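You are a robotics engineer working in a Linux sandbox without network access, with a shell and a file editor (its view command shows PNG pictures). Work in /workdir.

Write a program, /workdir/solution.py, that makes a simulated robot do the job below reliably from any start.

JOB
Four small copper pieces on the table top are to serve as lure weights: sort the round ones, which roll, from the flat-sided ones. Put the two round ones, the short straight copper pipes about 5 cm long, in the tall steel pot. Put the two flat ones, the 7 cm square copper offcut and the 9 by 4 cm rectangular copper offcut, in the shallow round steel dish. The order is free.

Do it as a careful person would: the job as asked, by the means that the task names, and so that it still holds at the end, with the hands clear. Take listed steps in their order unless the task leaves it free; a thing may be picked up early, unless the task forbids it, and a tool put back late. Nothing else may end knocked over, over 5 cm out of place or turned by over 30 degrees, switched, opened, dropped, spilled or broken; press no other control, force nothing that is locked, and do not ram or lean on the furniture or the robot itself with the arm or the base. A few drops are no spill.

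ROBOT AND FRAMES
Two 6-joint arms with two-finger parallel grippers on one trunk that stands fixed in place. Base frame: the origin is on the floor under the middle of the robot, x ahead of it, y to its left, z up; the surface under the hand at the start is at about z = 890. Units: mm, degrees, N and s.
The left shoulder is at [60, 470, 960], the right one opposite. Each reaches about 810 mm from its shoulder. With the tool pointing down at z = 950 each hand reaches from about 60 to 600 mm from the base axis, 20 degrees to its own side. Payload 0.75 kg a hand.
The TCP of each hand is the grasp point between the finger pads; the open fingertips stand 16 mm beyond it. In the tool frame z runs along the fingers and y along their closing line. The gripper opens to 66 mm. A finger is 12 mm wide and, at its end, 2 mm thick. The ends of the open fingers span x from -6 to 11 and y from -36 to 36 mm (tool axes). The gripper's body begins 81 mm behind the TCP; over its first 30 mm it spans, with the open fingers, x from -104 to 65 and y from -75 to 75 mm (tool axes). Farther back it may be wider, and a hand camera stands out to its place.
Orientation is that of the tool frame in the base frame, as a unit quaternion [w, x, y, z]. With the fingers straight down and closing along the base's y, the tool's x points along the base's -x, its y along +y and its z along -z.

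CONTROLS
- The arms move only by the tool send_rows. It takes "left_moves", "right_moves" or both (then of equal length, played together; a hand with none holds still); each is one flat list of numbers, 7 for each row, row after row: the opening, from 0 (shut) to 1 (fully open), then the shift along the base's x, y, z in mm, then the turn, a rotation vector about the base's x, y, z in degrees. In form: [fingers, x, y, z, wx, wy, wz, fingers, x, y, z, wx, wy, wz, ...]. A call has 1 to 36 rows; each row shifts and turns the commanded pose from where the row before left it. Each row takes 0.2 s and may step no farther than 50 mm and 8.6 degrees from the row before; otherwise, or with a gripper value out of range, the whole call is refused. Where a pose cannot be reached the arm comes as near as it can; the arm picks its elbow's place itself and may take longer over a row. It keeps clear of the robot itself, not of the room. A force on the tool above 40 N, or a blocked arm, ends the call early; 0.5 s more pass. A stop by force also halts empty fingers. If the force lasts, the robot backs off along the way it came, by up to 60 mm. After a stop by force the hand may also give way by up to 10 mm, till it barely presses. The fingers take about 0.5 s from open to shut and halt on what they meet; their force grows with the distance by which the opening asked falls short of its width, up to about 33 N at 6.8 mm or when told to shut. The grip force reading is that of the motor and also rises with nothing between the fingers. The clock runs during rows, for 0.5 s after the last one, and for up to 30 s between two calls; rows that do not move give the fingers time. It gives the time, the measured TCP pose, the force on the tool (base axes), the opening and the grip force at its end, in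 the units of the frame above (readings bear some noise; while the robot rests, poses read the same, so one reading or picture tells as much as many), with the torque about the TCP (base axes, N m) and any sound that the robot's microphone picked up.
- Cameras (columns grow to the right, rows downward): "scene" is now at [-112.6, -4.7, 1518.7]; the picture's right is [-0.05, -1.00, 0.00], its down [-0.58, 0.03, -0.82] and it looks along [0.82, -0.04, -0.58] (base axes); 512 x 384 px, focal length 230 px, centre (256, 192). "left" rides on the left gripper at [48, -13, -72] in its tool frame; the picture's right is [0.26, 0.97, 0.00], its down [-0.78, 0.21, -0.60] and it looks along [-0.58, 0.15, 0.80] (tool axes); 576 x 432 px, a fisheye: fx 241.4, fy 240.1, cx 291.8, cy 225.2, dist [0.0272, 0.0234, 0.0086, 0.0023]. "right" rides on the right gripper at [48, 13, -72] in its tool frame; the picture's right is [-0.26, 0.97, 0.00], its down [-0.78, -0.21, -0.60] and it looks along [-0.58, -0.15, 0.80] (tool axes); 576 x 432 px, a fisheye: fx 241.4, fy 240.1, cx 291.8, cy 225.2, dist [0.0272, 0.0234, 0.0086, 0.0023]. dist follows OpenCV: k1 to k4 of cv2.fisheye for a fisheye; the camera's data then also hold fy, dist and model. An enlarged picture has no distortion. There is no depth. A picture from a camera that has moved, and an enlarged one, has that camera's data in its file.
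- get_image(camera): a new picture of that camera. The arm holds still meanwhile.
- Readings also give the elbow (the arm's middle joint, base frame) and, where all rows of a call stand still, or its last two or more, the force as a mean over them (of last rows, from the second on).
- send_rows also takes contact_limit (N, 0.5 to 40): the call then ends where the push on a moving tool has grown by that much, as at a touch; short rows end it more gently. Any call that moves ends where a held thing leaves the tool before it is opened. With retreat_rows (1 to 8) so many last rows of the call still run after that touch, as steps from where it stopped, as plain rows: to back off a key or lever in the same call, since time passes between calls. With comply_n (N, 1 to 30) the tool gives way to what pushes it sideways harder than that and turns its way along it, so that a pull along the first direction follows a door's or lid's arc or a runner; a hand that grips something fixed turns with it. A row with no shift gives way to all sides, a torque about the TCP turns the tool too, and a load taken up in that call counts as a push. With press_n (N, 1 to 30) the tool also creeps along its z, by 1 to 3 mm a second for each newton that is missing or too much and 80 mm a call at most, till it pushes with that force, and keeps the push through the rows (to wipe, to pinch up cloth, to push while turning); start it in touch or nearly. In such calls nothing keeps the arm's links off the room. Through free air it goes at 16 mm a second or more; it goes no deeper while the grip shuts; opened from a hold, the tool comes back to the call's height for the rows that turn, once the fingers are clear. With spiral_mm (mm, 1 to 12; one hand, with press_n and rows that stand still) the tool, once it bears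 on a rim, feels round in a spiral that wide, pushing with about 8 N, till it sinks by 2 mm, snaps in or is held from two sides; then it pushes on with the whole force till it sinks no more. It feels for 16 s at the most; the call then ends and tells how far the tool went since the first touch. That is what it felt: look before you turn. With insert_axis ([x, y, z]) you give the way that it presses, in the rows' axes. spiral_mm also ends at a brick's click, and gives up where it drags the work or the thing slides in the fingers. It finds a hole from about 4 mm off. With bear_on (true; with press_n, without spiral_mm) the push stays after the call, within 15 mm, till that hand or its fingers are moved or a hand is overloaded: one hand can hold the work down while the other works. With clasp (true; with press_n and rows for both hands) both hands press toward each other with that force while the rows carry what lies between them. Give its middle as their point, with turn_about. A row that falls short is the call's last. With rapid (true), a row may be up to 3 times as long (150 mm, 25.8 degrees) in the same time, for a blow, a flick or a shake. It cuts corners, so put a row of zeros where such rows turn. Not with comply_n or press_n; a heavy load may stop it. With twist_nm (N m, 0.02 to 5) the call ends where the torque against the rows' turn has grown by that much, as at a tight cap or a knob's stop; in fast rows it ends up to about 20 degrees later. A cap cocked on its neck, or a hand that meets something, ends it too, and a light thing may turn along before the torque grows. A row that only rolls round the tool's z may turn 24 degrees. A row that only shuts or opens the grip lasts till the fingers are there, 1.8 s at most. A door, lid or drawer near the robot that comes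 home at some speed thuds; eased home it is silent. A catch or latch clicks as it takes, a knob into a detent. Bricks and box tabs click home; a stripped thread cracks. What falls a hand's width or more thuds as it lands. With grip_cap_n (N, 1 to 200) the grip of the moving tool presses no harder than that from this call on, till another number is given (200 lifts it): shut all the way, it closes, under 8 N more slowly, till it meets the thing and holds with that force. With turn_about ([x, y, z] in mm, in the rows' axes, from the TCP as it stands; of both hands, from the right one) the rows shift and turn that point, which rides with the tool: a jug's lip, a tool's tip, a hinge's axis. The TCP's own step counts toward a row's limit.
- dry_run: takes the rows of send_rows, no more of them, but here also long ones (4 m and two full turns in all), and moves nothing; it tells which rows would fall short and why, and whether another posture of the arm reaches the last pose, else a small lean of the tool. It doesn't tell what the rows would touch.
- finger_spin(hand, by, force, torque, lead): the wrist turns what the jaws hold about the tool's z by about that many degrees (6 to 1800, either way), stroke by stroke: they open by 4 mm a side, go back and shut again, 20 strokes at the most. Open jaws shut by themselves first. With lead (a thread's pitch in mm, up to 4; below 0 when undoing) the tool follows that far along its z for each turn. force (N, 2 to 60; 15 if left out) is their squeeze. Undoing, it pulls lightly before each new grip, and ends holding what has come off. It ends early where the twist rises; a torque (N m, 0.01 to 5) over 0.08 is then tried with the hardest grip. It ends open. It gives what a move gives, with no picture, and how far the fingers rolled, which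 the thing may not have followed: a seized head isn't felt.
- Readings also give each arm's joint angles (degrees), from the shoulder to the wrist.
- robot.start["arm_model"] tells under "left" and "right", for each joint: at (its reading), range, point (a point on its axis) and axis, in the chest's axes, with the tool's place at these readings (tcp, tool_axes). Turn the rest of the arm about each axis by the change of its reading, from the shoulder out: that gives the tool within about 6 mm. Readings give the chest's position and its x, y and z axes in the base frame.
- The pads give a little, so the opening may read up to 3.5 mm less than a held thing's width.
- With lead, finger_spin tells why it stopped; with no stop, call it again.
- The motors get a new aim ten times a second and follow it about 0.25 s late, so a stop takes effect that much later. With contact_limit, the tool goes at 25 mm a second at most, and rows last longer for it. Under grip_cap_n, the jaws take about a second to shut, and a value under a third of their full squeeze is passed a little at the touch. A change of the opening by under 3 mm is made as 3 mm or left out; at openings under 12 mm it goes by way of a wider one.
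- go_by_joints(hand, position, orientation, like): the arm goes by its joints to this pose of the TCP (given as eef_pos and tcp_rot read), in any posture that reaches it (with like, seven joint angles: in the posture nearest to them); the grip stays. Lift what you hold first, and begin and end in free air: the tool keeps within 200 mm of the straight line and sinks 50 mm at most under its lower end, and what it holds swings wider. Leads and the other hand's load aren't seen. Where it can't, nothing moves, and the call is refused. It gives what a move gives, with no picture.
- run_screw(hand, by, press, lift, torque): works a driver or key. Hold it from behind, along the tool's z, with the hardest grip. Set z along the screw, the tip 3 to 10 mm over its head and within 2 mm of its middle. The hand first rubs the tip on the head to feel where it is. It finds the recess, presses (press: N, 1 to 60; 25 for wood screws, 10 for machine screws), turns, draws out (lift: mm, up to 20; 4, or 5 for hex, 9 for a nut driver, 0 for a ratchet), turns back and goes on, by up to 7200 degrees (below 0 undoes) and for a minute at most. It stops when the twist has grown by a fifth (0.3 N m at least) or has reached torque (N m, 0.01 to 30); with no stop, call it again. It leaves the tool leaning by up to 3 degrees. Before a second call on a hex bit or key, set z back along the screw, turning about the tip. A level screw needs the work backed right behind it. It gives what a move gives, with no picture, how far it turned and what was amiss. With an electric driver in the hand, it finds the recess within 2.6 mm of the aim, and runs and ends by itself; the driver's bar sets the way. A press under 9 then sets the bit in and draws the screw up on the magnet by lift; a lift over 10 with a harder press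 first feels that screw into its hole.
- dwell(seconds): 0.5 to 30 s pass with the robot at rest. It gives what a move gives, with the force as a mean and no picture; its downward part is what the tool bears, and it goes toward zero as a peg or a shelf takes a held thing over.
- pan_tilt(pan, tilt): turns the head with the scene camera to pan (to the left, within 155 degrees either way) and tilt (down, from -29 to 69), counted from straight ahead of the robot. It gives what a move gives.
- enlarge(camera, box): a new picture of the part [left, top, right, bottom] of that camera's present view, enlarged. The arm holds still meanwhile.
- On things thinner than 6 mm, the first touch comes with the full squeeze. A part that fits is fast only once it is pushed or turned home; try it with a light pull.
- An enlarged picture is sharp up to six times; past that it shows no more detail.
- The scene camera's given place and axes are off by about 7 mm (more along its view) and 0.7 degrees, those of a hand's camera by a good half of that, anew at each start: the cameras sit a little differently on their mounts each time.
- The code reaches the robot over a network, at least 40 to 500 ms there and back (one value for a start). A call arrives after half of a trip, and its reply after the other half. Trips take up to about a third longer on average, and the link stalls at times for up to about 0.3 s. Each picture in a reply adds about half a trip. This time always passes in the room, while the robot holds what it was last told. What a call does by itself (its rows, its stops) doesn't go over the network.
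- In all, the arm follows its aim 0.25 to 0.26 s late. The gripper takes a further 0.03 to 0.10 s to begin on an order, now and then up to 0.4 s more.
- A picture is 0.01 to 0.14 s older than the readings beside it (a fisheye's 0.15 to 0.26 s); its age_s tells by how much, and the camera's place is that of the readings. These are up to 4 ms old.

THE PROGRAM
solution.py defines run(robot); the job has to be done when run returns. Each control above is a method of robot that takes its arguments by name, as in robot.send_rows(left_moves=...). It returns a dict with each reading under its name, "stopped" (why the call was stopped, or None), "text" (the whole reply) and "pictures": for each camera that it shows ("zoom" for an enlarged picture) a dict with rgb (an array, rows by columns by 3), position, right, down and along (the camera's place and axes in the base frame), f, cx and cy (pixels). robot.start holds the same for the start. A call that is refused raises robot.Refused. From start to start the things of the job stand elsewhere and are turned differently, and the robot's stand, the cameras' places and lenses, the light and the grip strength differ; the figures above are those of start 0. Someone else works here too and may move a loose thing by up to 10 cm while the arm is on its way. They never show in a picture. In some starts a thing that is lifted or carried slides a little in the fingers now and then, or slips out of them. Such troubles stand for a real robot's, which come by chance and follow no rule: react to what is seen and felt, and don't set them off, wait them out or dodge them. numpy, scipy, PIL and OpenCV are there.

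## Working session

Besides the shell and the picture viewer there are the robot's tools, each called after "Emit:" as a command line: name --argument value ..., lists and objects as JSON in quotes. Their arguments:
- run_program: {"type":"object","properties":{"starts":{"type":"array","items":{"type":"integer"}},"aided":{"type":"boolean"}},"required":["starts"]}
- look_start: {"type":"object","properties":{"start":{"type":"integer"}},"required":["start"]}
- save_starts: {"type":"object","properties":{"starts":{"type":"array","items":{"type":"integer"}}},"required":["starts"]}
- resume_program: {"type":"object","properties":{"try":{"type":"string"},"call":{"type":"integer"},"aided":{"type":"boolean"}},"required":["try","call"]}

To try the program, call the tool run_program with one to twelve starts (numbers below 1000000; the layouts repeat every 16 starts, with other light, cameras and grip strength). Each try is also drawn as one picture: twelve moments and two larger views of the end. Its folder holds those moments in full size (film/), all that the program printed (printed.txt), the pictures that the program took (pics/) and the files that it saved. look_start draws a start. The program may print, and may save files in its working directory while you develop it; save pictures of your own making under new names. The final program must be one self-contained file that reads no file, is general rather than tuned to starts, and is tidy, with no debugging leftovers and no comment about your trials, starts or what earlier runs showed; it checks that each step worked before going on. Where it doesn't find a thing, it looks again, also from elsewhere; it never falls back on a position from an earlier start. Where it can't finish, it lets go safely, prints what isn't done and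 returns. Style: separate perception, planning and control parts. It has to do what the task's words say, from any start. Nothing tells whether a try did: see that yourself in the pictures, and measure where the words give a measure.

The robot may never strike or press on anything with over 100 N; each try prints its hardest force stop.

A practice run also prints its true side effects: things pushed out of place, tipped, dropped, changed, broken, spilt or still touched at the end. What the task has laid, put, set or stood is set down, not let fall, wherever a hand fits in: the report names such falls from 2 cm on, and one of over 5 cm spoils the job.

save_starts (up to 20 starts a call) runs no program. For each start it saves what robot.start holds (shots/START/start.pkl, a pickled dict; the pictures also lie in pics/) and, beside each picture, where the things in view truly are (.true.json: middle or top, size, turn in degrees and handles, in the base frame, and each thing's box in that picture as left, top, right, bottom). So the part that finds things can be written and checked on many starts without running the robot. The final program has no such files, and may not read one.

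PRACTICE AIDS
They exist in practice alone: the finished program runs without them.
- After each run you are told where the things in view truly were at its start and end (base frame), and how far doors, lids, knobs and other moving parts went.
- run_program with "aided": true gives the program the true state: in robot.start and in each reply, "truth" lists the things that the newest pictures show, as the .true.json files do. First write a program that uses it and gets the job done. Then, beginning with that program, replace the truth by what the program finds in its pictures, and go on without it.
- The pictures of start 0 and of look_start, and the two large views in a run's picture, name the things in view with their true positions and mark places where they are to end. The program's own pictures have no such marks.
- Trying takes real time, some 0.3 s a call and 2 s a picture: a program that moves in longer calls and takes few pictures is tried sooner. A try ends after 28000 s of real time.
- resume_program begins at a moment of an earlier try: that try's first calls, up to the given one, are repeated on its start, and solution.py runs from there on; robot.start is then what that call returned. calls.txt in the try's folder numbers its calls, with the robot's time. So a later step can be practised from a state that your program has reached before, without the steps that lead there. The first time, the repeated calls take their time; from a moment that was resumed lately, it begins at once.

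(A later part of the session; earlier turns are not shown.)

```bash
cd /workdir && ls && ls src dev && wc -l src/* && cat src/i_job.py
```

```text
data
dev
pics
runs
shots
solution.py
src
start0
dev:
__pycache__
a.png
allr.pkl
build.py
ed.py
exp.py
k1.py
k2.py
kp.py
layouts.pkl
lib.py
m0.png
m1.png
m2.png
m3.png
mont.py
p2.py
p3.py
p4.py
p5.py
p6.py
p7.py
p8.py
pt.py
q1.py
q2.py
q3.py
q4.py
reg.py
resumed.py
sh.py
sm.py
src_018
src_topdrag
t1.py
t2.py
t3.py
t4.py
t5.py
t6.py
t7.py
x1.py
x2.py
x3.py
x4.py
x5.py

src:
a_geometry.py
b_outlines.py
c_things.py
d_handeye.py
da_lookout.py
doc.txt
e_kinematics.py
f_planning.py
fa_sheets.py
fb_pushes.py
g_arm.py
h_hand.py
i_job.py
  217 src/a_geometry.py
  181 src/b_outlines.py
  181 src/c_things.py
  126 src/d_handeye.py
   78 src/da_lookout.py
    7 src/doc.txt
  120 src/e_kinematics.py
  245 src/f_planning.py
   89 src/fa_sheets.py
  169 src/fb_pushes.py
  155 src/g_arm.py
  255 src/h_hand.py
   71 src/i_job.py
 1894 total
# ----------------------------------------------------------------------------
# The job
# ----------------------------------------------------------------------------
class Job:
    def __init__(self, robot):
        link = Link(robot)
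        self.lookout = Lookout(link)
        self.hands = {side: Hand(link, side, self.lookout) for side in ("left", "right")}
        self.pipes_left = 2
        self.sheets_left = list(SHEETS)

    def step(self):
        for hand in self.hands.values():
            hand.back_out()
            hand.park()
        scene = self.lookout.survey(self.pipes_left, self.sheets_left)
        log("survey brick", scene.brick.p, "%.1f" % yaw_of(scene.brick.R[:, 0]), "pot", scene.vessels[POT], "dish", scene.vessels[DISH],
            [(pipe.pose.p, round(yaw_of(pipe.pose.R[:, 0]))) for pipe in scene.pipes])
        for hand in self.hands.values():
            if hand.load:
                return self.deliver(hand)
        planners = {side: hand.planner for side, hand in self.hands.items()}
        if scene.pipes:
            side, _, taker = plan_pipe(planners, scene.pipes[0])
            log("PIPE", side, taker)
            pick_pipe(self.hands[side], scene.pipes[0])
            return self.deliver(self.hands[side])
        if not scene.sheets:
            raise Trouble("no piece is to be seen")
        side = min(planners, key=lambda side: np.linalg.norm(planners[side].kin.shoulder - scene.vessels[DISH]))
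        for sheet in scene.sheets:
            if plan_scoop(planners[side], sheet, 16):
                log("SCOOP", sheet.kind.name, scene.brick.local(sheet.pose.p))
                scoop_sheet(self.hands[side], sheet, 14)
                return self.deliver(self.hands[side])
        shift = plan_shift(planners, planners[side])
        if shift is None:
            raise Trouble("no sheet can be brought to the edge")
        side, sheet, push = shift
        log("SHIFT", len(push.track), side, sheet.kind.name, sheet.pose.p, "->", (sheet.pose @ push.track[-1]).p, "%.0f" % yaw_of((sheet.pose @ push.track[-1]).R[:, 0]))
        push_sheet(self.hands[side], sheet, push)

    def deliver(self, hand):
        kind = hand.load.kind
        if kind is PIPE:
            put_in_pot(hand)
            self.pipes_left -= 1
        else:
            put_in_dish(hand)
            self.sheets_left.remove(kind)

    def run(self):
        troubles = 0
        for _ in range(30):
            if troubles >= 6 or not (self.pipes_left or self.sheets_left):
                break
            try:
                self.step()
            except Trouble as trouble:
                print("Trouble:", trouble)
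                log("Trouble:", trouble)
                troubles += 1
        for hand in self.hands.values():
            hand.back_out()
            hand.park()
        self.lookout.close_up(self.lookout.scene.vessels[DISH], 130)
        print("left:", self.pipes_left, [kind.name for kind in self.sheets_left], "troubles", troubles)


def run(robot):
    Job(robot).run()
```

```bash
cd /workdir && cat src/h_hand.py
```

```text
# ----------------------------------------------------------------------------
# Control: an arm that is guided by its camera
# ----------------------------------------------------------------------------
CALIBRATION_VIEWS = ((110, 15, 0), (70, 30, 35), (70, 10, -35), (90, 15, 0), (60, 25, -15), (60, 15, 20))
PRESS_DEPTH = 9.0  # how far below the brick's top the soft arm is told to go, to stay in touch with it


def needed(move, name):
    if move is None:
        raise Trouble(f"the {name} is out of reach")
    return move


class Hand(Arm):
    """Knows where it truly is and what it holds."""

    def __init__(self, link, side, lookout):
        super().__init__(link, side)
        self.lookout = lookout
        start = link.robot.start
        w, *xyz = start[f"{side}_tcp_rot"]
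        tool = Pose(np.array(start[f"{side}_eef_pos"]), Rotation.from_quat([*xyz, w]).as_matrix())
        self.first_view = View(start["pictures"][side])
        self.mount = tool.inverse() @ self.first_view.pose
        self.home = Pose(np.array([300, np.copysign(400, self.kin.shoulder[1]), 1130]), tool_axes(-Z, Y))
        self.empty_force = None  # of the grip when it is shut on nothing; known once the hand is calibrated
        self.load = None
        self.missed = []
        self.way_out = []  # poses that lead away from what the hand is working on

    @property
    def scene(self):
        return self.lookout.scene

    @property
    def planner(self):
        return Planner(self.kin, self.scene)

    def holds(self, kind):
        if kind is PIPE:
            return abs(self.width - 2 * PIPE_RADIUS) < 5
        return self.width < 5

    def check_load(self):
        log("  load", self.width, self.reading("grasp_force"), self.empty_force)
        if not self.holds(self.load.kind):
            name, self.load = self.load.kind.name, None
            raise Trouble(f"the {name} is not in the hand")

    def travel(self, goal):
        for q in self.planner.route(self.q, goal, self.gap, self.load):
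            self.swing(q, 120 if self.load else 180)
        log("  at", self.side, self.pose.at(TIP), "q", self.q.round(), "F", self.reading("contact_force"))

    def back_out(self):
        poses, self.way_out = self.way_out, []
        if poses:
            self.follow([self.pose, *poses], speed=70)

    def park(self):
        if np.linalg.norm(self.pose.p - self.home.p) > 30:
            if self.scene:
                self.travel(self.home)
            else:
                self.swing(self.kin.solve(self.home), 180)
        if not self.load:
            self.grip(FULL_GAP)

    def view(self):
        view = self.link.picture(self.side).placed(self.pose @ self.mount)
        for body in (finger_points(self.width, 1), finger_points(self.width, -1), self.load and self.load.hull):
            if body is not None:
                view.hide(self.pose.at(body))
        view.blind = cv2.dilate(view.blind, np.ones((9, 9), np.uint8))
        return view

    def locate(self, view, q):
        """Corrects the kinematics by a picture of the brick that was taken at some joint angles."""
        before = self.kin.true_pose(q)
        found = locate_camera(view.placed(before @ self.mount), self.lookout.reference, self.scene.brick,
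                              self.scene.covered, rough=self.kin.last_seen is None)
        if found is None:
            log("  no fix")
            return False
        camera, information = found
        tool = camera @ self.mount.inverse()
        lever = np.eye(6)
        lever[:3, 3:] = np.radians(np.cross(np.eye(3), tool.p - camera.p)).T
        log("  fix", tool.at(TIP) - before.at(TIP), before.twist_to(tool)[3:])
        return self.kin.learn(q, tool, lever @ np.linalg.inv(information) @ lever.T)

    def look(self):
        """A picture from the hand, placed by what it shows of the brick."""
        view = self.view()
        self.locate(view, self.q)
        return view.placed(self.pose @ self.mount)

    def calibrate(self):
        """Learns where the fingers and the camera truly are, and how the empty grip feels."""
        if self.empty_force is not None:
            return
        views, waiting, mount, located = [self.first_view], [], None, 0
        for height, lean, azimuth in CALIBRATION_VIEWS:
            pose = self.planner.viewpoint(self.scene.brick.p, height, lean, azimuth)
            if pose is None or located >= 3:
                continue
            self.travel(pose)
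            views.append(self.view())
            waiting.append((views[-1], self.q))
            mount = mount or locate_mount(views, self.mount, self.width)
            if mount:
                self.mount = mount
                located += sum(self.locate(*entry) for entry in waiting)
                waiting = []
        if located < 2:
            raise Trouble(f"the {self.side} hand cannot tell where it is")
        self.grip(0.0)
        self.empty_force = self.reading("grasp_force")
        self.grip(FULL_GAP)

    def sight(self, piece):
        """Where a piece lies now, by the hand camera, or None if it is not near its place."""
        edges = Edges(self.look())
        tone = brick_tone(edges, self.scene.brick)
        half = np.abs(piece.kind.hull).max() + 30
        found = find_pieces(edges, piece.kind, tone, piece.pose.p - Z * piece.kind.rise, (half, half), leniency=0.2)
        if found:
            log("  sight %.2f" % found[0][0], found[0][1].pose.p - piece.pose.p, piece.pose.twist_to(found[0][1].pose)[5].round())
        else:
            log("  not sighted %.2f" % edges.support(piece.kind.shape, piece.pose))
        return found[0][1].pose if found else None

    def miss(self, name, point):
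        """Asks for a new survey, unless the last one has borne out a place where the hand camera saw nothing."""
        if all(np.linalg.norm(point - other) > 4 for other in self.missed):
            self.missed.append(point)
            raise Trouble(f"the {name} is not where it was")

    def approach(self, piece, plan):
        """Goes to the start of a move on a piece, looks at the piece again and plans by what it sees."""
        self.calibrate()
        self.travel(needed(plan(self.planner, piece), piece.kind.name).poses[0])
        seen = self.sight(piece)
        if seen and np.linalg.norm(seen.p - piece.pose.p) < 6:
            piece.pose = seen
        else:
            self.miss(piece.kind.name, piece.pose.p)
        move = needed(plan(self.planner, piece), piece.kind.name)
        if np.linalg.norm(self.pose.twist_to(move.poses[0])) > 12:
            self.travel(move.poses[0])
        self.grip(move.gaps[0])
        self.way_out = [move.poses[0]]
        return move

    def approach_vessel(self, vessel, plan):
        """Brings the load to the start of a move into a vessel, and aims by where the hand camera sees its rim."""
        expected = self.scene.vessels[vessel]
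        move = needed(plan(self.planner, self.load), vessel.name)
        self.travel(move.poses[0])
        self.check_load()
        rim = fit_rim(self.view(), vessel, expected)
        log("  rim", vessel.name, None if rim is None else rim - expected)
        if rim is None:
            self.miss(vessel.name, expected)
            return move
        return replace(move, poses=[pose.shifted(level(rim - expected)) for pose in move.poses])

    def reach(self, goal, speed=50, look=False):
        self.line(goal, speed)
        if look:
            self.look()
        miss = self.settle(goal)
        log("  reach miss %.1f" % miss, self.pose.at(TIP) - goal.at(TIP), "F", self.reading("contact_force"))
        if miss > 5:
            raise Trouble("the hand does not get to its place")


# ----------------------------------------------------------------------------
# Control: the steps of the job
# ----------------------------------------------------------------------------
def pick_pipe(hand, pipe):
    grasp = hand.approach(pipe, plan_pipe_grasp)
    hand.reach(grasp.poses[1])
    hand.grip(0.0)
    hand.load = held(pipe, grasp.poses[1])
    hand.check_load()
    hand.scene.pipes.remove(pipe)
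    hand.back_out()
    hand.check_load()


def put_in_pot(hand):
    entry = hand.approach_vessel(POT, plan_pot_entry)
    hand.way_out = [entry.poses[0]]
    hand.line(entry.poses[1], 60)
    hand.settle(entry.poses[1], 4, 2)
    log("  in pot", hand.pose.at(TIP), hand.pose.at(TIP) - entry.poses[1].at(TIP), "F", hand.reading("contact_force"))
    hand.check_load()
    hand.grip(entry.gaps[1])
    hand.load = None
    hand.back_out()
    view = hand.view()
    log("", keep=(view, "after", hand.scene.vessels[POT]))


def push_sheet(hand, sheet, push):
    _, landing, *poses = hand.approach(sheet, lambda planner, piece: plan_push(planner, piece, push)).poses
    hand.reach(landing.shifted(Z * 6))
    pressed = [pose.shifted(-Z * PRESS_DEPTH) for pose in (landing, *poses)]
    try:
        hand.follow([hand.pose, pressed[0]], speed=30, free=False)
        log("  landed", hand.pose.at(TIP) - landing.at(TIP), "F", hand.reading("contact_force"))
        hand.follow(pressed, speed=30, free=False)
        short = level(poses[-1].at(TIP) - hand.pose.at(TIP))
        log("  pressed", -short, "F", hand.reading("contact_force"))
        if np.linalg.norm(short) > 2.5:
            hand.follow([pressed[-1], pressed[-1].shifted(0.9 * short)], speed=15, free=False)
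            log("  pressed", hand.pose.at(TIP) - poses[-1].at(TIP), "F", hand.reading("contact_force"))
    finally:
        hand.way_out = [hand.pose.shifted(Z * 8), hand.pose.shifted(Z * 45)]
    hand.back_out()


def scoop_sheet(hand, sheet, least_bite):
    scoop = hand.approach(sheet, lambda planner, piece: plan_scoop(planner, piece, least_bite))
    above, before, under, raised, shut = scoop.poses
    hand.reach(before, look=True)
    hand.way_out = [before, above]
    hand.reach(under, 30, look=True)
    hand.follow([under, raised, shut], scoop.gaps[2:], 25)
    hand.settle(shut, 4, 1)
    hand.way_out = [shut.shifted(Z * 40)]
    hand.load = scooped(sheet, scoop)
    hand.check_load()
    hand.scene.sheets.remove(sheet)
    hand.back_out()
    hand.check_load()


def lay_sheet(hand, laying):
    hand.way_out = [laying.poses[0]]
    hand.line(laying.poses[1], 50)
    log("  stand", hand.pose.at(TIP) - laying.poses[1].at(TIP), "F", hand.reading("contact_force"))
    hand.check_load()
    hand.load = None
    hand.follow(laying.poses[1:-1], laying.gaps[1:-1], 35)
    log("  laid", hand.pose.at(TIP) - laying.poses[-2].at(TIP), "F", hand.reading("contact_force"))
    hand.way_out = [laying.poses[-1]]
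    hand.back_out()


def put_in_dish(hand):
    lay_sheet(hand, hand.approach_vessel(DISH, plan_dish_entry))
```

```bash
cd /workdir && cat src/g_arm.py src/doc.txt; cat dev/build.py
```

```text
# ----------------------------------------------------------------------------
# Control: one arm
# ----------------------------------------------------------------------------
class Link:
    """The robot, with its newest readings."""

    def __init__(self, robot):
        self.robot = robot
        self.readings = dict(robot.start)

    def call(self, name, **arguments):
        try:
            reply = getattr(self.robot, name)(**arguments)
        except self.robot.Refused as refusal:
            raise Trouble(f"{name} was refused: {refusal}") from refusal
        self.readings.update(reply)
        return reply

    def picture(self, camera):
        return View(self.call("get_image", camera=camera)["pictures"][camera])

    def enlarged(self, camera, box):
        return View(self.call("enlarge", camera=camera, box=[float(v) for v in box])["pictures"]["zoom"])


def eased(length, speed):
    """Shares of a way, one for each row, that start and end softly."""
    count = int(np.ceil(length / (speed * 0.2)))
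    if count < 2:
        return np.array([0.75, 1.0])
    halvings = max(2, int(np.ceil(np.log2(length / count / 2.5))))
    steps = np.r_[0.5, np.ones(count - 1), 0.5 ** np.arange(1, halvings + 1)]
    return np.cumsum(steps) / steps.sum()


class Arm:
    """Moves the true tool along paths, leading each joint by what its friction holds back."""

    def __init__(self, link, side):
        self.link, self.side = link, side
        self.kin = Kinematics(link.robot.start, side)
        self.gap = FULL_GAP
        self.lead = np.zeros(6)

    def reading(self, name):
        return self.link.readings[f"{self.side}_{name}"]

    @property
    def q(self):
        return self.kin.joints(self.reading("joint angles"))

    @property
    def pose(self):
        return self.kin.true_pose(self.q)

    @property
    def width(self):
        return self.reading("gripper_width")

    def friction(self, q):
        """How far each joint trails its command while it moves slowly."""
        load = np.abs(self.kin.loads(q))
        return np.array([0.15, 0.55 + 0.75 * load[1], 0.25 + 0.25 * load[2], 0.25, 0.3, 0.25])

    def send(self, rows):
        """Plays rows; returns why the robot stopped, if it did."""
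        for first in range(0, len(rows), 36):
            moves = [float(value) for row in rows[first:first + 36] for value in row]
            stopped = self.link.call("send_rows", **{f"{self.side}_moves": moves})["stopped"]
            if stopped:
                self.lead = np.zeros(6)
                return stopped
        return None

    def attempt(self, path, gaps, free):
        start = reached = self.q
        command = self.kin.motor_pose(start + self.lead)
        lead = np.clip(self.lead, -self.friction(start), self.friction(start)) if free else self.lead
        way, rows = np.zeros(6), []
        for q, gap in zip(path, gaps):
            moves = np.abs(q - reached) > 0.08
            way = np.where(moves, np.sign(q - reached), way)
            reached = np.where(moves, q, reached)
            lead = np.where(moves, way * self.friction(q), lead)
            goal = self.kin.motor_pose(q + lead)
            twist = command.twist_to(goal)
            parts = int(max(np.linalg.norm(twist[:3]) / 48, np.linalg.norm(twist[3:]) / 8.3)) + 1
            rows += [[gap / FULL_GAP, *(twist / parts)]] * parts
            command = goal
        stopped = self.send(rows + [[gaps[-1] / FULL_GAP, 0, 0, 0, 0, 0, 0]])
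        if not stopped:
            self.lead = path[-1] + lead - self.q
            if free:
                friction = self.friction(self.q)
                sliding = (np.abs(self.q - start) > 0.5) & (way * (self.q - start) > 0)
                self.lead = np.where(sliding, way * friction, np.clip(self.lead, -friction, friction))
        return stopped

    def play(self, path, gaps=None, free=True):
        """Runs through joint angles, one set a row; `free` says that the tool touches nothing at the end.

        In a stretched arm, friction alone can trip the stop on force; only then does the move go on.
        """
        gaps = gaps or [self.gap] * len(path)
        for _ in range(4):
            stopped = self.attempt(path, gaps, free)
            if not stopped:
                self.gap = gaps[-1]
                return
            done = np.linalg.norm(np.array(path) - self.q, axis=1).argmin()
            path, gaps, self.gap = path[done:], gaps[done:], gaps[done]
            log("  STOP", stopped[:90], self.q.round(), self.reading("contact_force"))
            if "force" not in stopped or self.kin.elbow_bend(self.q) > EASY_ELBOW_BEND:
                break
        raise Trouble(stopped)

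    def follow(self, poses, gaps=None, speed=100, free=True):
        """Moves the tool straight from each pose to the next, the fingers from each gap to the next."""
        stations = list(zip(poses, gaps or [self.gap] * len(poses)))
        path, row_gaps = [], []
        for (start, gap), (goal, next_gap) in zip(stations, stations[1:]):
            twist = start.twist_to(goal)
            length = max(np.linalg.norm(twist[:3]), 2.5 * np.linalg.norm(twist[3:]), abs(next_gap - gap) / 2)
            steps = max(1, abs(next_gap - gap) // 6)  # the fingers cannot make smaller steps
            for share in eased(length, speed):
                path.append(self.kin.solve(start.twisted(share * twist)))
                row_gaps.append(gap + (next_gap - gap) * round(share * steps) / steps)
        self.play(path, row_gaps, free)

    def line(self, goal, speed=100):
        self.follow([self.pose, goal], speed=speed)

    def swing(self, end, speed):
        """Moves all joints evenly to some angles."""
        start, twist = self.q, self.pose.twist_to(self.kin.true_pose(end))
        length = max(np.linalg.norm(twist[:3]), 4.5 * np.linalg.norm(twist[3:]), 4 * np.abs(end - start).max())
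        self.play([start + share * (end - start) for share in eased(length, speed)])

    def settle(self, goal, within=1.5, tries=4):
        """Works the fingertips onto their goal; returns how far off they stay."""
        for _ in range(tries):
            if np.linalg.norm(self.pose.at(TIP) - goal.at(TIP)) < within:
                break
            q, end = self.q, self.kin.solve(goal)
            self.play([q + share * (end - q) for share in (0.5, 0.85, 1)])
        return np.linalg.norm(self.pose.at(TIP) - goal.at(TIP))

    def grip(self, gap):
        if gap != self.gap:
            self.gap = gap
            stopped = self.send([[gap / FULL_GAP, 0, 0, 0, 0, 0, 0]] * 2)
            if stopped:
                raise Trouble(stopped)


"""Sorts four copper pieces: the two pipes into the tall pot, the two flat offcuts into the shallow dish.

The head camera finds the firebrick, the vessels and the pieces by their outlines. Each hand camera finds
its own place against the brick's grain, which corrects the soft arm's readings. Pipes are picked from
above. Sheets are slid over the brick's edge, taken by their faces and laid flat in the dish. The scene is
surveyed anew before every step, and every step is checked.
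"""
"""python3 dev/build.py [final]: joins src into solution.py; `final` drops the log lines."""
import glob,sys,ast
DOC=open('/workdir/src/doc.txt').read()
body=''.join(open(f).read().rstrip('\n')+'\n\n\n' for f in sorted(glob.glob('/workdir/src/[a-z]*_*.py'))).rstrip('\n')+'\n'
if 'final' in sys.argv:
    lines=body.split('\n'); drop=set()
    for n in ast.walk(ast.parse(body)):
        if isinstance(n,ast.Expr) and isinstance(n.value,ast.Call) and getattr(n.value.func,'id','')=='log': drop|=set(range(n.lineno-1,n.end_lineno))
    body='\n'.join(l for i,l in enumerate(lines) if i not in drop); compile(body,'s','exec')
else:
    body+='''

np.set_printoptions(precision=1,suppress=True,linewidth=200)
_L=[None]; _F=open('log.txt','w')
_init=Link.__init__; _call=Link.call
def _i(s,r): _init(s,r); s.n=0; _L[0]=s
def _c(s,name,**k):
    s.n+=1; r=_call(s,name,**k)
    if r.get('stopped') or 'thud' in r.get('text','') or 'sound' in r.get('text',''): log('TEXT',r.get('stopped'),'|',[l for l in r['text'].split(chr(10)) if 'thud' in l or 'sound' in l])
    return r
Link.__init__=_i; Link.call=_c
def log(*a,keep=None):
    if keep is None: return print("%3d"%_L[0].n,*a,file=_F,flush=True)
    import pickle
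    v=keep[0]; pickle.dump((dict(v.__dict__,pose=(v.pose.p,v.pose.R),rgb=v.rgb.astype(np.uint8),blind=v.blind>.5),*keep[1:]),open("keep_%03d_%s.pkl"%(_L[0].n,keep[1]),"wb"))
'''
    for extra in sys.argv[1:]: body+=open(extra).read()
open('/workdir/solution.py','w').write(DOC+body)
```

```bash
cd /workdir && python3 dev/build.py && cat src/a_geometry.py src/b_outlines.py
```

```text
import copy
import itertools
from dataclasses import dataclass, field, replace

import cv2
import numpy as np
from scipy.optimize import least_squares
from scipy.spatial.distance import cdist
from scipy.spatial.transform import Rotation

# ----------------------------------------------------------------------------
# Sizes of the things and of the hand (mm, degrees)
# ----------------------------------------------------------------------------
TABLE_Z = 890.0
BRICK_SIZE = np.array([229.0, 114.0, 32.0])
BRICK_ROUNDING = 2.8
BRICK_Z = TABLE_Z + BRICK_SIZE[2]
PIPE_RADIUS, PIPE_LENGTH = 7.5, 45.5
SHEET_THICKNESS = 1.0
SHEET_CORNERS = {"square offcut": np.array([[35, 35, 0], [-5, 25, 0], [-35, -35, 0], [35, -35, 0]], float),
                 "rectangular offcut": np.array([[40.5, 15, 0], [-45, 20, 0], [-45, -20, 0], [45, -15, 0]])}


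@dataclass(frozen=True)
class Vessel:
    name: str
    rim_radius: float
    wall_radius: float
    floor_radius: float
    rim_z: float
    floor_z: float


POT = Vessel("pot", 69.0, 65.0, 63.0, TABLE_Z + 115, TABLE_Z + 4)
DISH = Vessel("dish", 75.0, 70.0, 63.0, TABLE_Z + 42, TABLE_Z + 14)

FULL_GAP = 66.0
TIP = np.array([4.0, 0.0, 16.0])  # middle between the fingertips, tool frame
TIP_HALF_WIDTH = 5.0
X, Y, Z = np.eye(3)


class Trouble(Exception):
    """A step could not be done or did not work."""


# ----------------------------------------------------------------------------
# Geometry
# ----------------------------------------------------------------------------
def unit(v):
    v = np.asarray(v, float)
    return v / np.linalg.norm(v, axis=-1, keepdims=True)


def level(v):
    return np.asarray(v, float) * [1, 1, 0]


def turn(vector):
    return Rotation.from_rotvec(np.asarray(vector, float), degrees=True).as_matrix()


def spin(angle):
    c, s = np.cos(np.radians(angle)), np.sin(np.radians(angle))
    return np.array([[c, -s, 0], [s, c, 0], [0, 0, 1]])


def pitch(angle):
    c, s = np.cos(np.radians(angle)), np.sin(np.radians(angle))
    return np.array([[c, 0, s], [0, 1, 0], [-s, 0, c]])


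def turn_of(matrix):
    return Rotation.from_matrix(matrix).as_rotvec(degrees=True)


def heading(yaw):
    a = np.radians(yaw)
    return np.stack([np.cos(a), np.sin(a), np.zeros_like(a)], -1)


def yaw_of(v):
    return np.degrees(np.arctan2(v[1], v[0]))


def wrap(angle, period=360.0):
    return (angle + period / 2) % period - period / 2


def tool_axes(pointing, closing):
    z = unit(pointing)
    y = unit(closing - z * (closing @ z))
    return np.column_stack([np.cross(y, z), y, z])


def leaning(direction, lean):
    """Downward direction that leans by some degrees toward a level direction."""
    a = np.radians(lean)
    return unit(level(direction)) * np.sin(a) - Z * np.cos(a)


def span(low, high, step):
    return np.linspace(low, high, int(round((high - low) / step)) + 1)


def lattice(*axes):
    return np.stack(np.meshgrid(*axes, indexing="ij"), -1).reshape(-1, len(axes))


def inset(corners, points):
    """How far points lie inside a level convex polygon that runs anticlockwise; below zero outside."""
    inward = np.cross(Z, unit(np.roll(corners, -1, 0) - corners))
    return np.min(np.sum((np.asarray(points)[..., None, :] - corners) * inward, -1), -1)


def chord(corners, point, way):
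    """How far a level convex polygon reaches from a point in it, in a given direction."""
    outward = np.cross(unit(np.roll(corners, -1, 0) - corners), Z)
    facing = outward @ way > 1e-6
    return np.min(np.sum((corners - point) * outward, -1)[facing] / (outward @ way)[facing])


@dataclass
class Pose:
    p: np.ndarray
    R: np.ndarray

    @staticmethod
    def placing(local, point, R):
        """The pose with axes R that has its point `local` at `point`."""
        return Pose(point - R @ local, R)

    def __matmul__(self, other):
        return Pose(self.at(other.p), self.R @ other.R)

    def at(self, local):
        return np.asarray(local) @ self.R.T + self.p

    def local(self, point):
        return (np.asarray(point) - self.p) @ self.R

    def inverse(self):
        return Pose(-self.p @ self.R, self.R.T)

    def shifted(self, shift):
        return Pose(self.p + shift, self.R)

    def twisted(self, twist, pivot=None):
        """Shifted by twist[:3] and turned by twist[3:] about the pivot."""
        pivot = self.p if pivot is None else pivot
        R = turn(twist[3:])
        return Pose(pivot + R @ (self.p - pivot) + twist[:3], R @ self.R)

    def twist_to(self, other):
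        return np.r_[other.p - self.p, turn_of(other.R @ self.R.T)]

    def toward(self, other, share):
        return self.twisted(share * self.twist_to(other))


class View:
    """A picture with the camera that took it."""

    def __init__(self, picture):
        axes = np.column_stack([picture["right"], picture["down"], picture["along"]])
        self.pose = Pose(np.array(picture["position"], float), Rotation.from_matrix(axes).as_matrix())
        self.focal = np.array([picture["f"], picture.get("fy", picture["f"])])
        self.centre = np.array([picture["cx"], picture["cy"]])
        self.fisheye = picture.get("dist")
        self.rgb = np.asarray(picture["rgb"], np.float32)
        self.size = np.array(self.rgb.shape[1::-1])
        self.blind = np.zeros(self.rgb.shape[:2], np.float32)

    def placed(self, pose):
        view = copy.copy(self)
        view.pose = pose
        return view

    def project(self, points):
        c = self.pose.local(points)
        if self.fisheye is None:
            return c[..., :2] / np.maximum(c[..., 2:], 1e-6) * self.focal + self.centre - 0.5
        r = np.hypot(c[..., 0], c[..., 1]) + 1e-9
        angle = np.arctan2(r, c[..., 2])
        bent = angle * np.polyval([*self.fisheye[::-1], 1], angle ** 2)
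        return c[..., :2] * (bent / r)[..., None] * self.focal + self.centre

    def normals(self, points, tangents, outward):
        """Pixels of points on an outline, and its normals there toward the side of `outward`."""
        uv = self.project(points)
        along = self.project(points + 0.1 * tangents) - uv
        normal = unit(along[..., ::-1] * [1, -1] + 1e-12)
        side = np.sum((self.project(points + 0.1 * outward) - uv) * normal, -1, keepdims=True)
        return uv, normal * np.where(side < 0, -1, 1)

    def hide(self, points):
        """Marks the part of the picture that a convex body with these points covers."""
        points = points[unit(self.pose.local(points))[:, 2] > 0.2]
        if len(points) > 2:
            cv2.fillConvexPoly(self.blind, cv2.convexHull(np.round(self.project(points)).astype(np.int32)), 1.0)

    def shows(self, uv, margin=3):
        return np.all((uv > margin) & (uv < self.size - 1 - margin), -1) & (sample(self.blind, uv) < 0.5)


def sample(image, uv):
    """Values of an image at pixel positions of any array shape."""
    flat = np.asarray(uv, np.float32).reshape(-1, 2)
    padded = np.pad(flat, ((0, -len(flat) % 1024), (0, 0))).reshape(-1, 1024, 2)
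    values = cv2.remap(image, padded, None, cv2.INTER_LINEAR, borderMode=cv2.BORDER_REPLICATE)
    return values.reshape(-1, *image.shape[2:])[:len(flat)].reshape(uv.shape[:-1] + image.shape[2:])


def blur(image, sigma):
    return cv2.GaussianBlur(image, (0, 0), sigma)


# ----------------------------------------------------------------------------
# Perception: finding things of known shape by their outlines
# ----------------------------------------------------------------------------
# A shape is a function of the eye's place in the thing's own frame. It gives the outline that is
# seen from there: an array of points, their tangents and their outward directions.
def straight_edge(middle, tangent, outward, length, step=2.0):
    points = middle + span(-length / 2 + step, length / 2 - step, step)[:, None] * tangent
    return np.array([points, np.broadcast_to(tangent, points.shape), np.broadcast_to(outward, points.shape)])


def round_edge(centre, first, second, radius, angles):
    c, s, _ = heading(angles).T[..., None]
    outward = c * first + s * second
    return np.array([centre + radius * outward, c * second - s * first, outward])


def sides(size):
    """Outward direction, tangent, distance from the middle and length of a rectangle's sides."""
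    return [(sign * out, tangent, depth / 2, length) for sign in (1, -1)
            for out, tangent, depth, length in ((X, Y, size[0], size[1]), (Y, X, size[1], size[0]))]


def sheet_shape(corners):
    edges = [straight_edge((a + b) / 2, unit(b - a), np.cross(unit(b - a), Z), np.linalg.norm(b - a))
             for a, b in zip(corners, np.roll(corners, -1, 0))]
    return lambda eye: np.hstack(edges)


def brick_shape(eye):
    edges = []
    for out, tangent, distance, length in sides(BRICK_SIZE):
        depth = BRICK_SIZE[2] - BRICK_ROUNDING if eye @ out > distance else BRICK_ROUNDING
        core = out * (distance - BRICK_ROUNDING) - Z * depth
        grazed = unit(np.cross(tangent, eye - core))
        edges.append(straight_edge(core + grazed * np.copysign(BRICK_ROUNDING, grazed @ out), tangent, out,
                                   length - 6, 3.0))
    return np.hstack(edges)


def pipe_shape(eye):
    facing = unit(eye * [0, 1, 1])
    across = np.cross(facing, X)
    near = X * np.copysign(PIPE_LENGTH / 2, eye[0])
    return np.hstack([straight_edge(across * PIPE_RADIUS, X, across, PIPE_LENGTH),
                      straight_edge(-across * PIPE_RADIUS, X, -across, PIPE_LENGTH),
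                      with_outward(round_edge(near, facing, across, PIPE_RADIUS, span(-80, 80, 16)), -near),
                      with_outward(round_edge(near, facing, across, PIPE_RADIUS, span(100, 260, 16)), near),
                      with_outward(round_edge(-near, facing, across, PIPE_RADIUS, span(-80, 80, 16)), -near)])


def with_outward(edge, outward):
    edge[2] = unit(outward)
    return edge


def vessel_shape(vessel):
    def shape(eye):
        across = unit(np.cross(Z, eye))
        height = vessel.rim_z - TABLE_Z
        walls = [straight_edge(out * vessel.wall_radius - Z * height / 2, Z, out, height - 24, 4.0)
                 for out in (across, -across) if np.linalg.norm(level(eye)) > 4 * vessel.rim_radius]
        return np.hstack([round_edge(np.zeros(3), X, Y, vessel.rim_radius, span(0, 357, 3)), *walls])
    return shape


def outline_of(shape, pose, view):
    points, tangents, outward = shape(pose.local(view.pose.p))
    return pose.at(points), tangents @ pose.R.T, outward @ pose.R.T


def tones(rgb):
    """Lightness, redness and yellowness, on a scale that a change of light only shifts."""
    return np.log(rgb + 12) @ np.array([[0.3, 2.5, 0.5], [0.5, -2.5, 0.5], [0.2, 0, -1]], np.float32)


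def edge_directions(image, faint):
    """Two channels, the cosine and sine of twice the direction across each edge; zero where there is none."""
    gx, gy = (cv2.Sobel(image, cv2.CV_32F, *order, scale=1 / 8) for order in ((1, 0), (0, 1)))
    xx, yy, xy = (gx * gx).sum(-1), (gy * gy).sum(-1), (gx * gy).sum(-1)
    return np.stack([xx - yy, 2 * xy], -1) / (xx + yy + faint ** 2)[..., None]


def doubled(normals):
    return np.stack([normals[..., 0] ** 2 - normals[..., 1] ** 2, 2 * normals[..., 0] * normals[..., 1]], -1)


def search_level(view, shape, centre, half, step, yaws, count, body=None, colour=None):
    """The likeliest poses of a shape that lies level at the height of `centre`, within `half` of it.

    With `body`, points on the thing, it counts too how much their tones have its `colour`.
    """
    rows, columns = (np.arange(-h, h, step) for h in half[::-1])
    grid = centre + np.stack(np.broadcast_arrays(columns, rows[:, None], 0), -1)
    uv = view.project(grid)
    pixels = np.linalg.norm(view.project(centre + Y * step) - view.project(centre))
    flat = sample(blur(tones(view.rgb), max(0.4 * pixels, 0.5)), uv)
    layers = [*np.moveaxis(edge_directions(flat, 0.05), -1, 0)] + ([] if body is None else [colour(flat)])
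    layers = [blur((layer * view.shows(uv)).astype(np.float32), 0.6) for layer in layers]
    eye = view.pose.p - centre

    def flattened(points):
        return (eye + (points - eye) * eye[2] / (eye[2] - points[:, 2:]))[:, :2] / step

    def mean_over(layer, cells, weights):
        reach = int(np.abs(cells).max()) + 2
        kernel = np.zeros((2 * reach + 1, 2 * reach + 1), np.float32)
        np.add.at(kernel, tuple(np.round(cells + reach).astype(int).T[::-1]), weights / len(cells))
        return cv2.filter2D(layer, -1, kernel, borderType=cv2.BORDER_CONSTANT)

    best, best_yaw = np.full(grid.shape[:2], -1.0), np.zeros(grid.shape[:2])
    for yaw in yaws:
        points, tangents, _ = shape(eye @ spin(yaw)) @ spin(yaw).T
        cells = flattened(points)
        across = doubled(unit((flattened(points + tangents) - cells)[:, ::-1] * [1, -1] + 1e-9))
        score = mean_over(layers[0], cells, across[:, 0]) + mean_over(layers[1], cells, across[:, 1])
        if body is not None:
            score += 0.5 * mean_over(layers[2], flattened(body @ spin(yaw).T), 1.0)
        best, best_yaw = np.maximum(best, score), np.where(score > best, yaw, best_yaw)
    poses = []
    for _ in range(count):
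        cell = np.unravel_index(best.argmax(), best.shape)
        poses.append(Pose(grid[cell], spin(best_yaw[cell])))
        best[np.linalg.norm(grid - grid[cell], axis=-1) < 8 * step] = -1
    return poses


def softened(errors, scale):
    """Errors whose squares add up to a cost that outliers hardly change."""
    return scale * np.sign(errors) * np.sqrt(np.log1p((errors / scale) ** 2))


def nudged(pose, change):
    return Pose(pose.p + [change[0], change[1], 0], spin(change[2]) @ pose.R)


class Edges:
    """The edges in one picture, to which outlines are fitted."""

    def __init__(self, view):
        self.view = view
        self.tones = blur(tones(view.rgb), 0.8)
        self.directions = edge_directions(self.tones, 0.025).astype(np.float32)

    def tones_at(self, points):
        return sample(self.tones, self.view.project(points))

    def nearest(self, uv, normal, reach, inner_tone=None):
        """The strongest edge within reach along each normal, and a weight for it."""
        offsets = span(-reach, reach, 0.25)[:, None, None]
        trials = uv + offsets * normal
        step = np.linalg.norm(sample(self.tones, trials + normal) - sample(self.tones, trials - normal), axis=-1)
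        weight = np.clip(np.sum(sample(self.directions, trials) * doubled(normal), -1), 0, 1)
        if inner_tone is not None:
            unlike = (sample(self.tones, trials - 3 * normal) - inner_tone) / [0.6, 0.4, 0.4]
            weight = weight * np.exp(-np.sum(unlike ** 2, -1))
        strength = np.sqrt(step) * weight * (1 - 0.3 * (offsets[..., 0] / reach) ** 2)
        best = strength.argmax(0), np.arange(len(uv))
        return trials[best], weight[best] * self.view.shows(uv)

    def fit(self, shape, pose, reaches, inner_tone=None, changed=nudged):
        """Moves a pose onto the edges by three numbers that `changed` applies to it."""
        for reach in reaches:
            outline = outline_of(shape, pose, self.view)
            uv, normal = self.view.normals(*outline)
            found, weight = self.nearest(uv, normal, reach, inner_tone)
            points = pose.local(outline[0])

            def misfit(change):
                errors = np.sum((self.view.project(changed(pose, change).at(points)) - found) * normal, -1)
                return np.r_[softened(errors, reach / 4) * weight, change / 10]

            pose = changed(pose, least_squares(misfit, np.zeros(3), max_nfev=8).x)
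        return pose

    def support(self, shape, pose):
        """How well edges run along the outline, from -1 to 1; up to half of it may be out of sight."""
        uv, normal = self.view.normals(*outline_of(shape, pose, self.view))
        shown = self.view.shows(uv)
        return np.sum(sample(self.directions, uv)[shown] * doubled(normal[shown])) / max(shown.sum(), len(uv) / 2)
```

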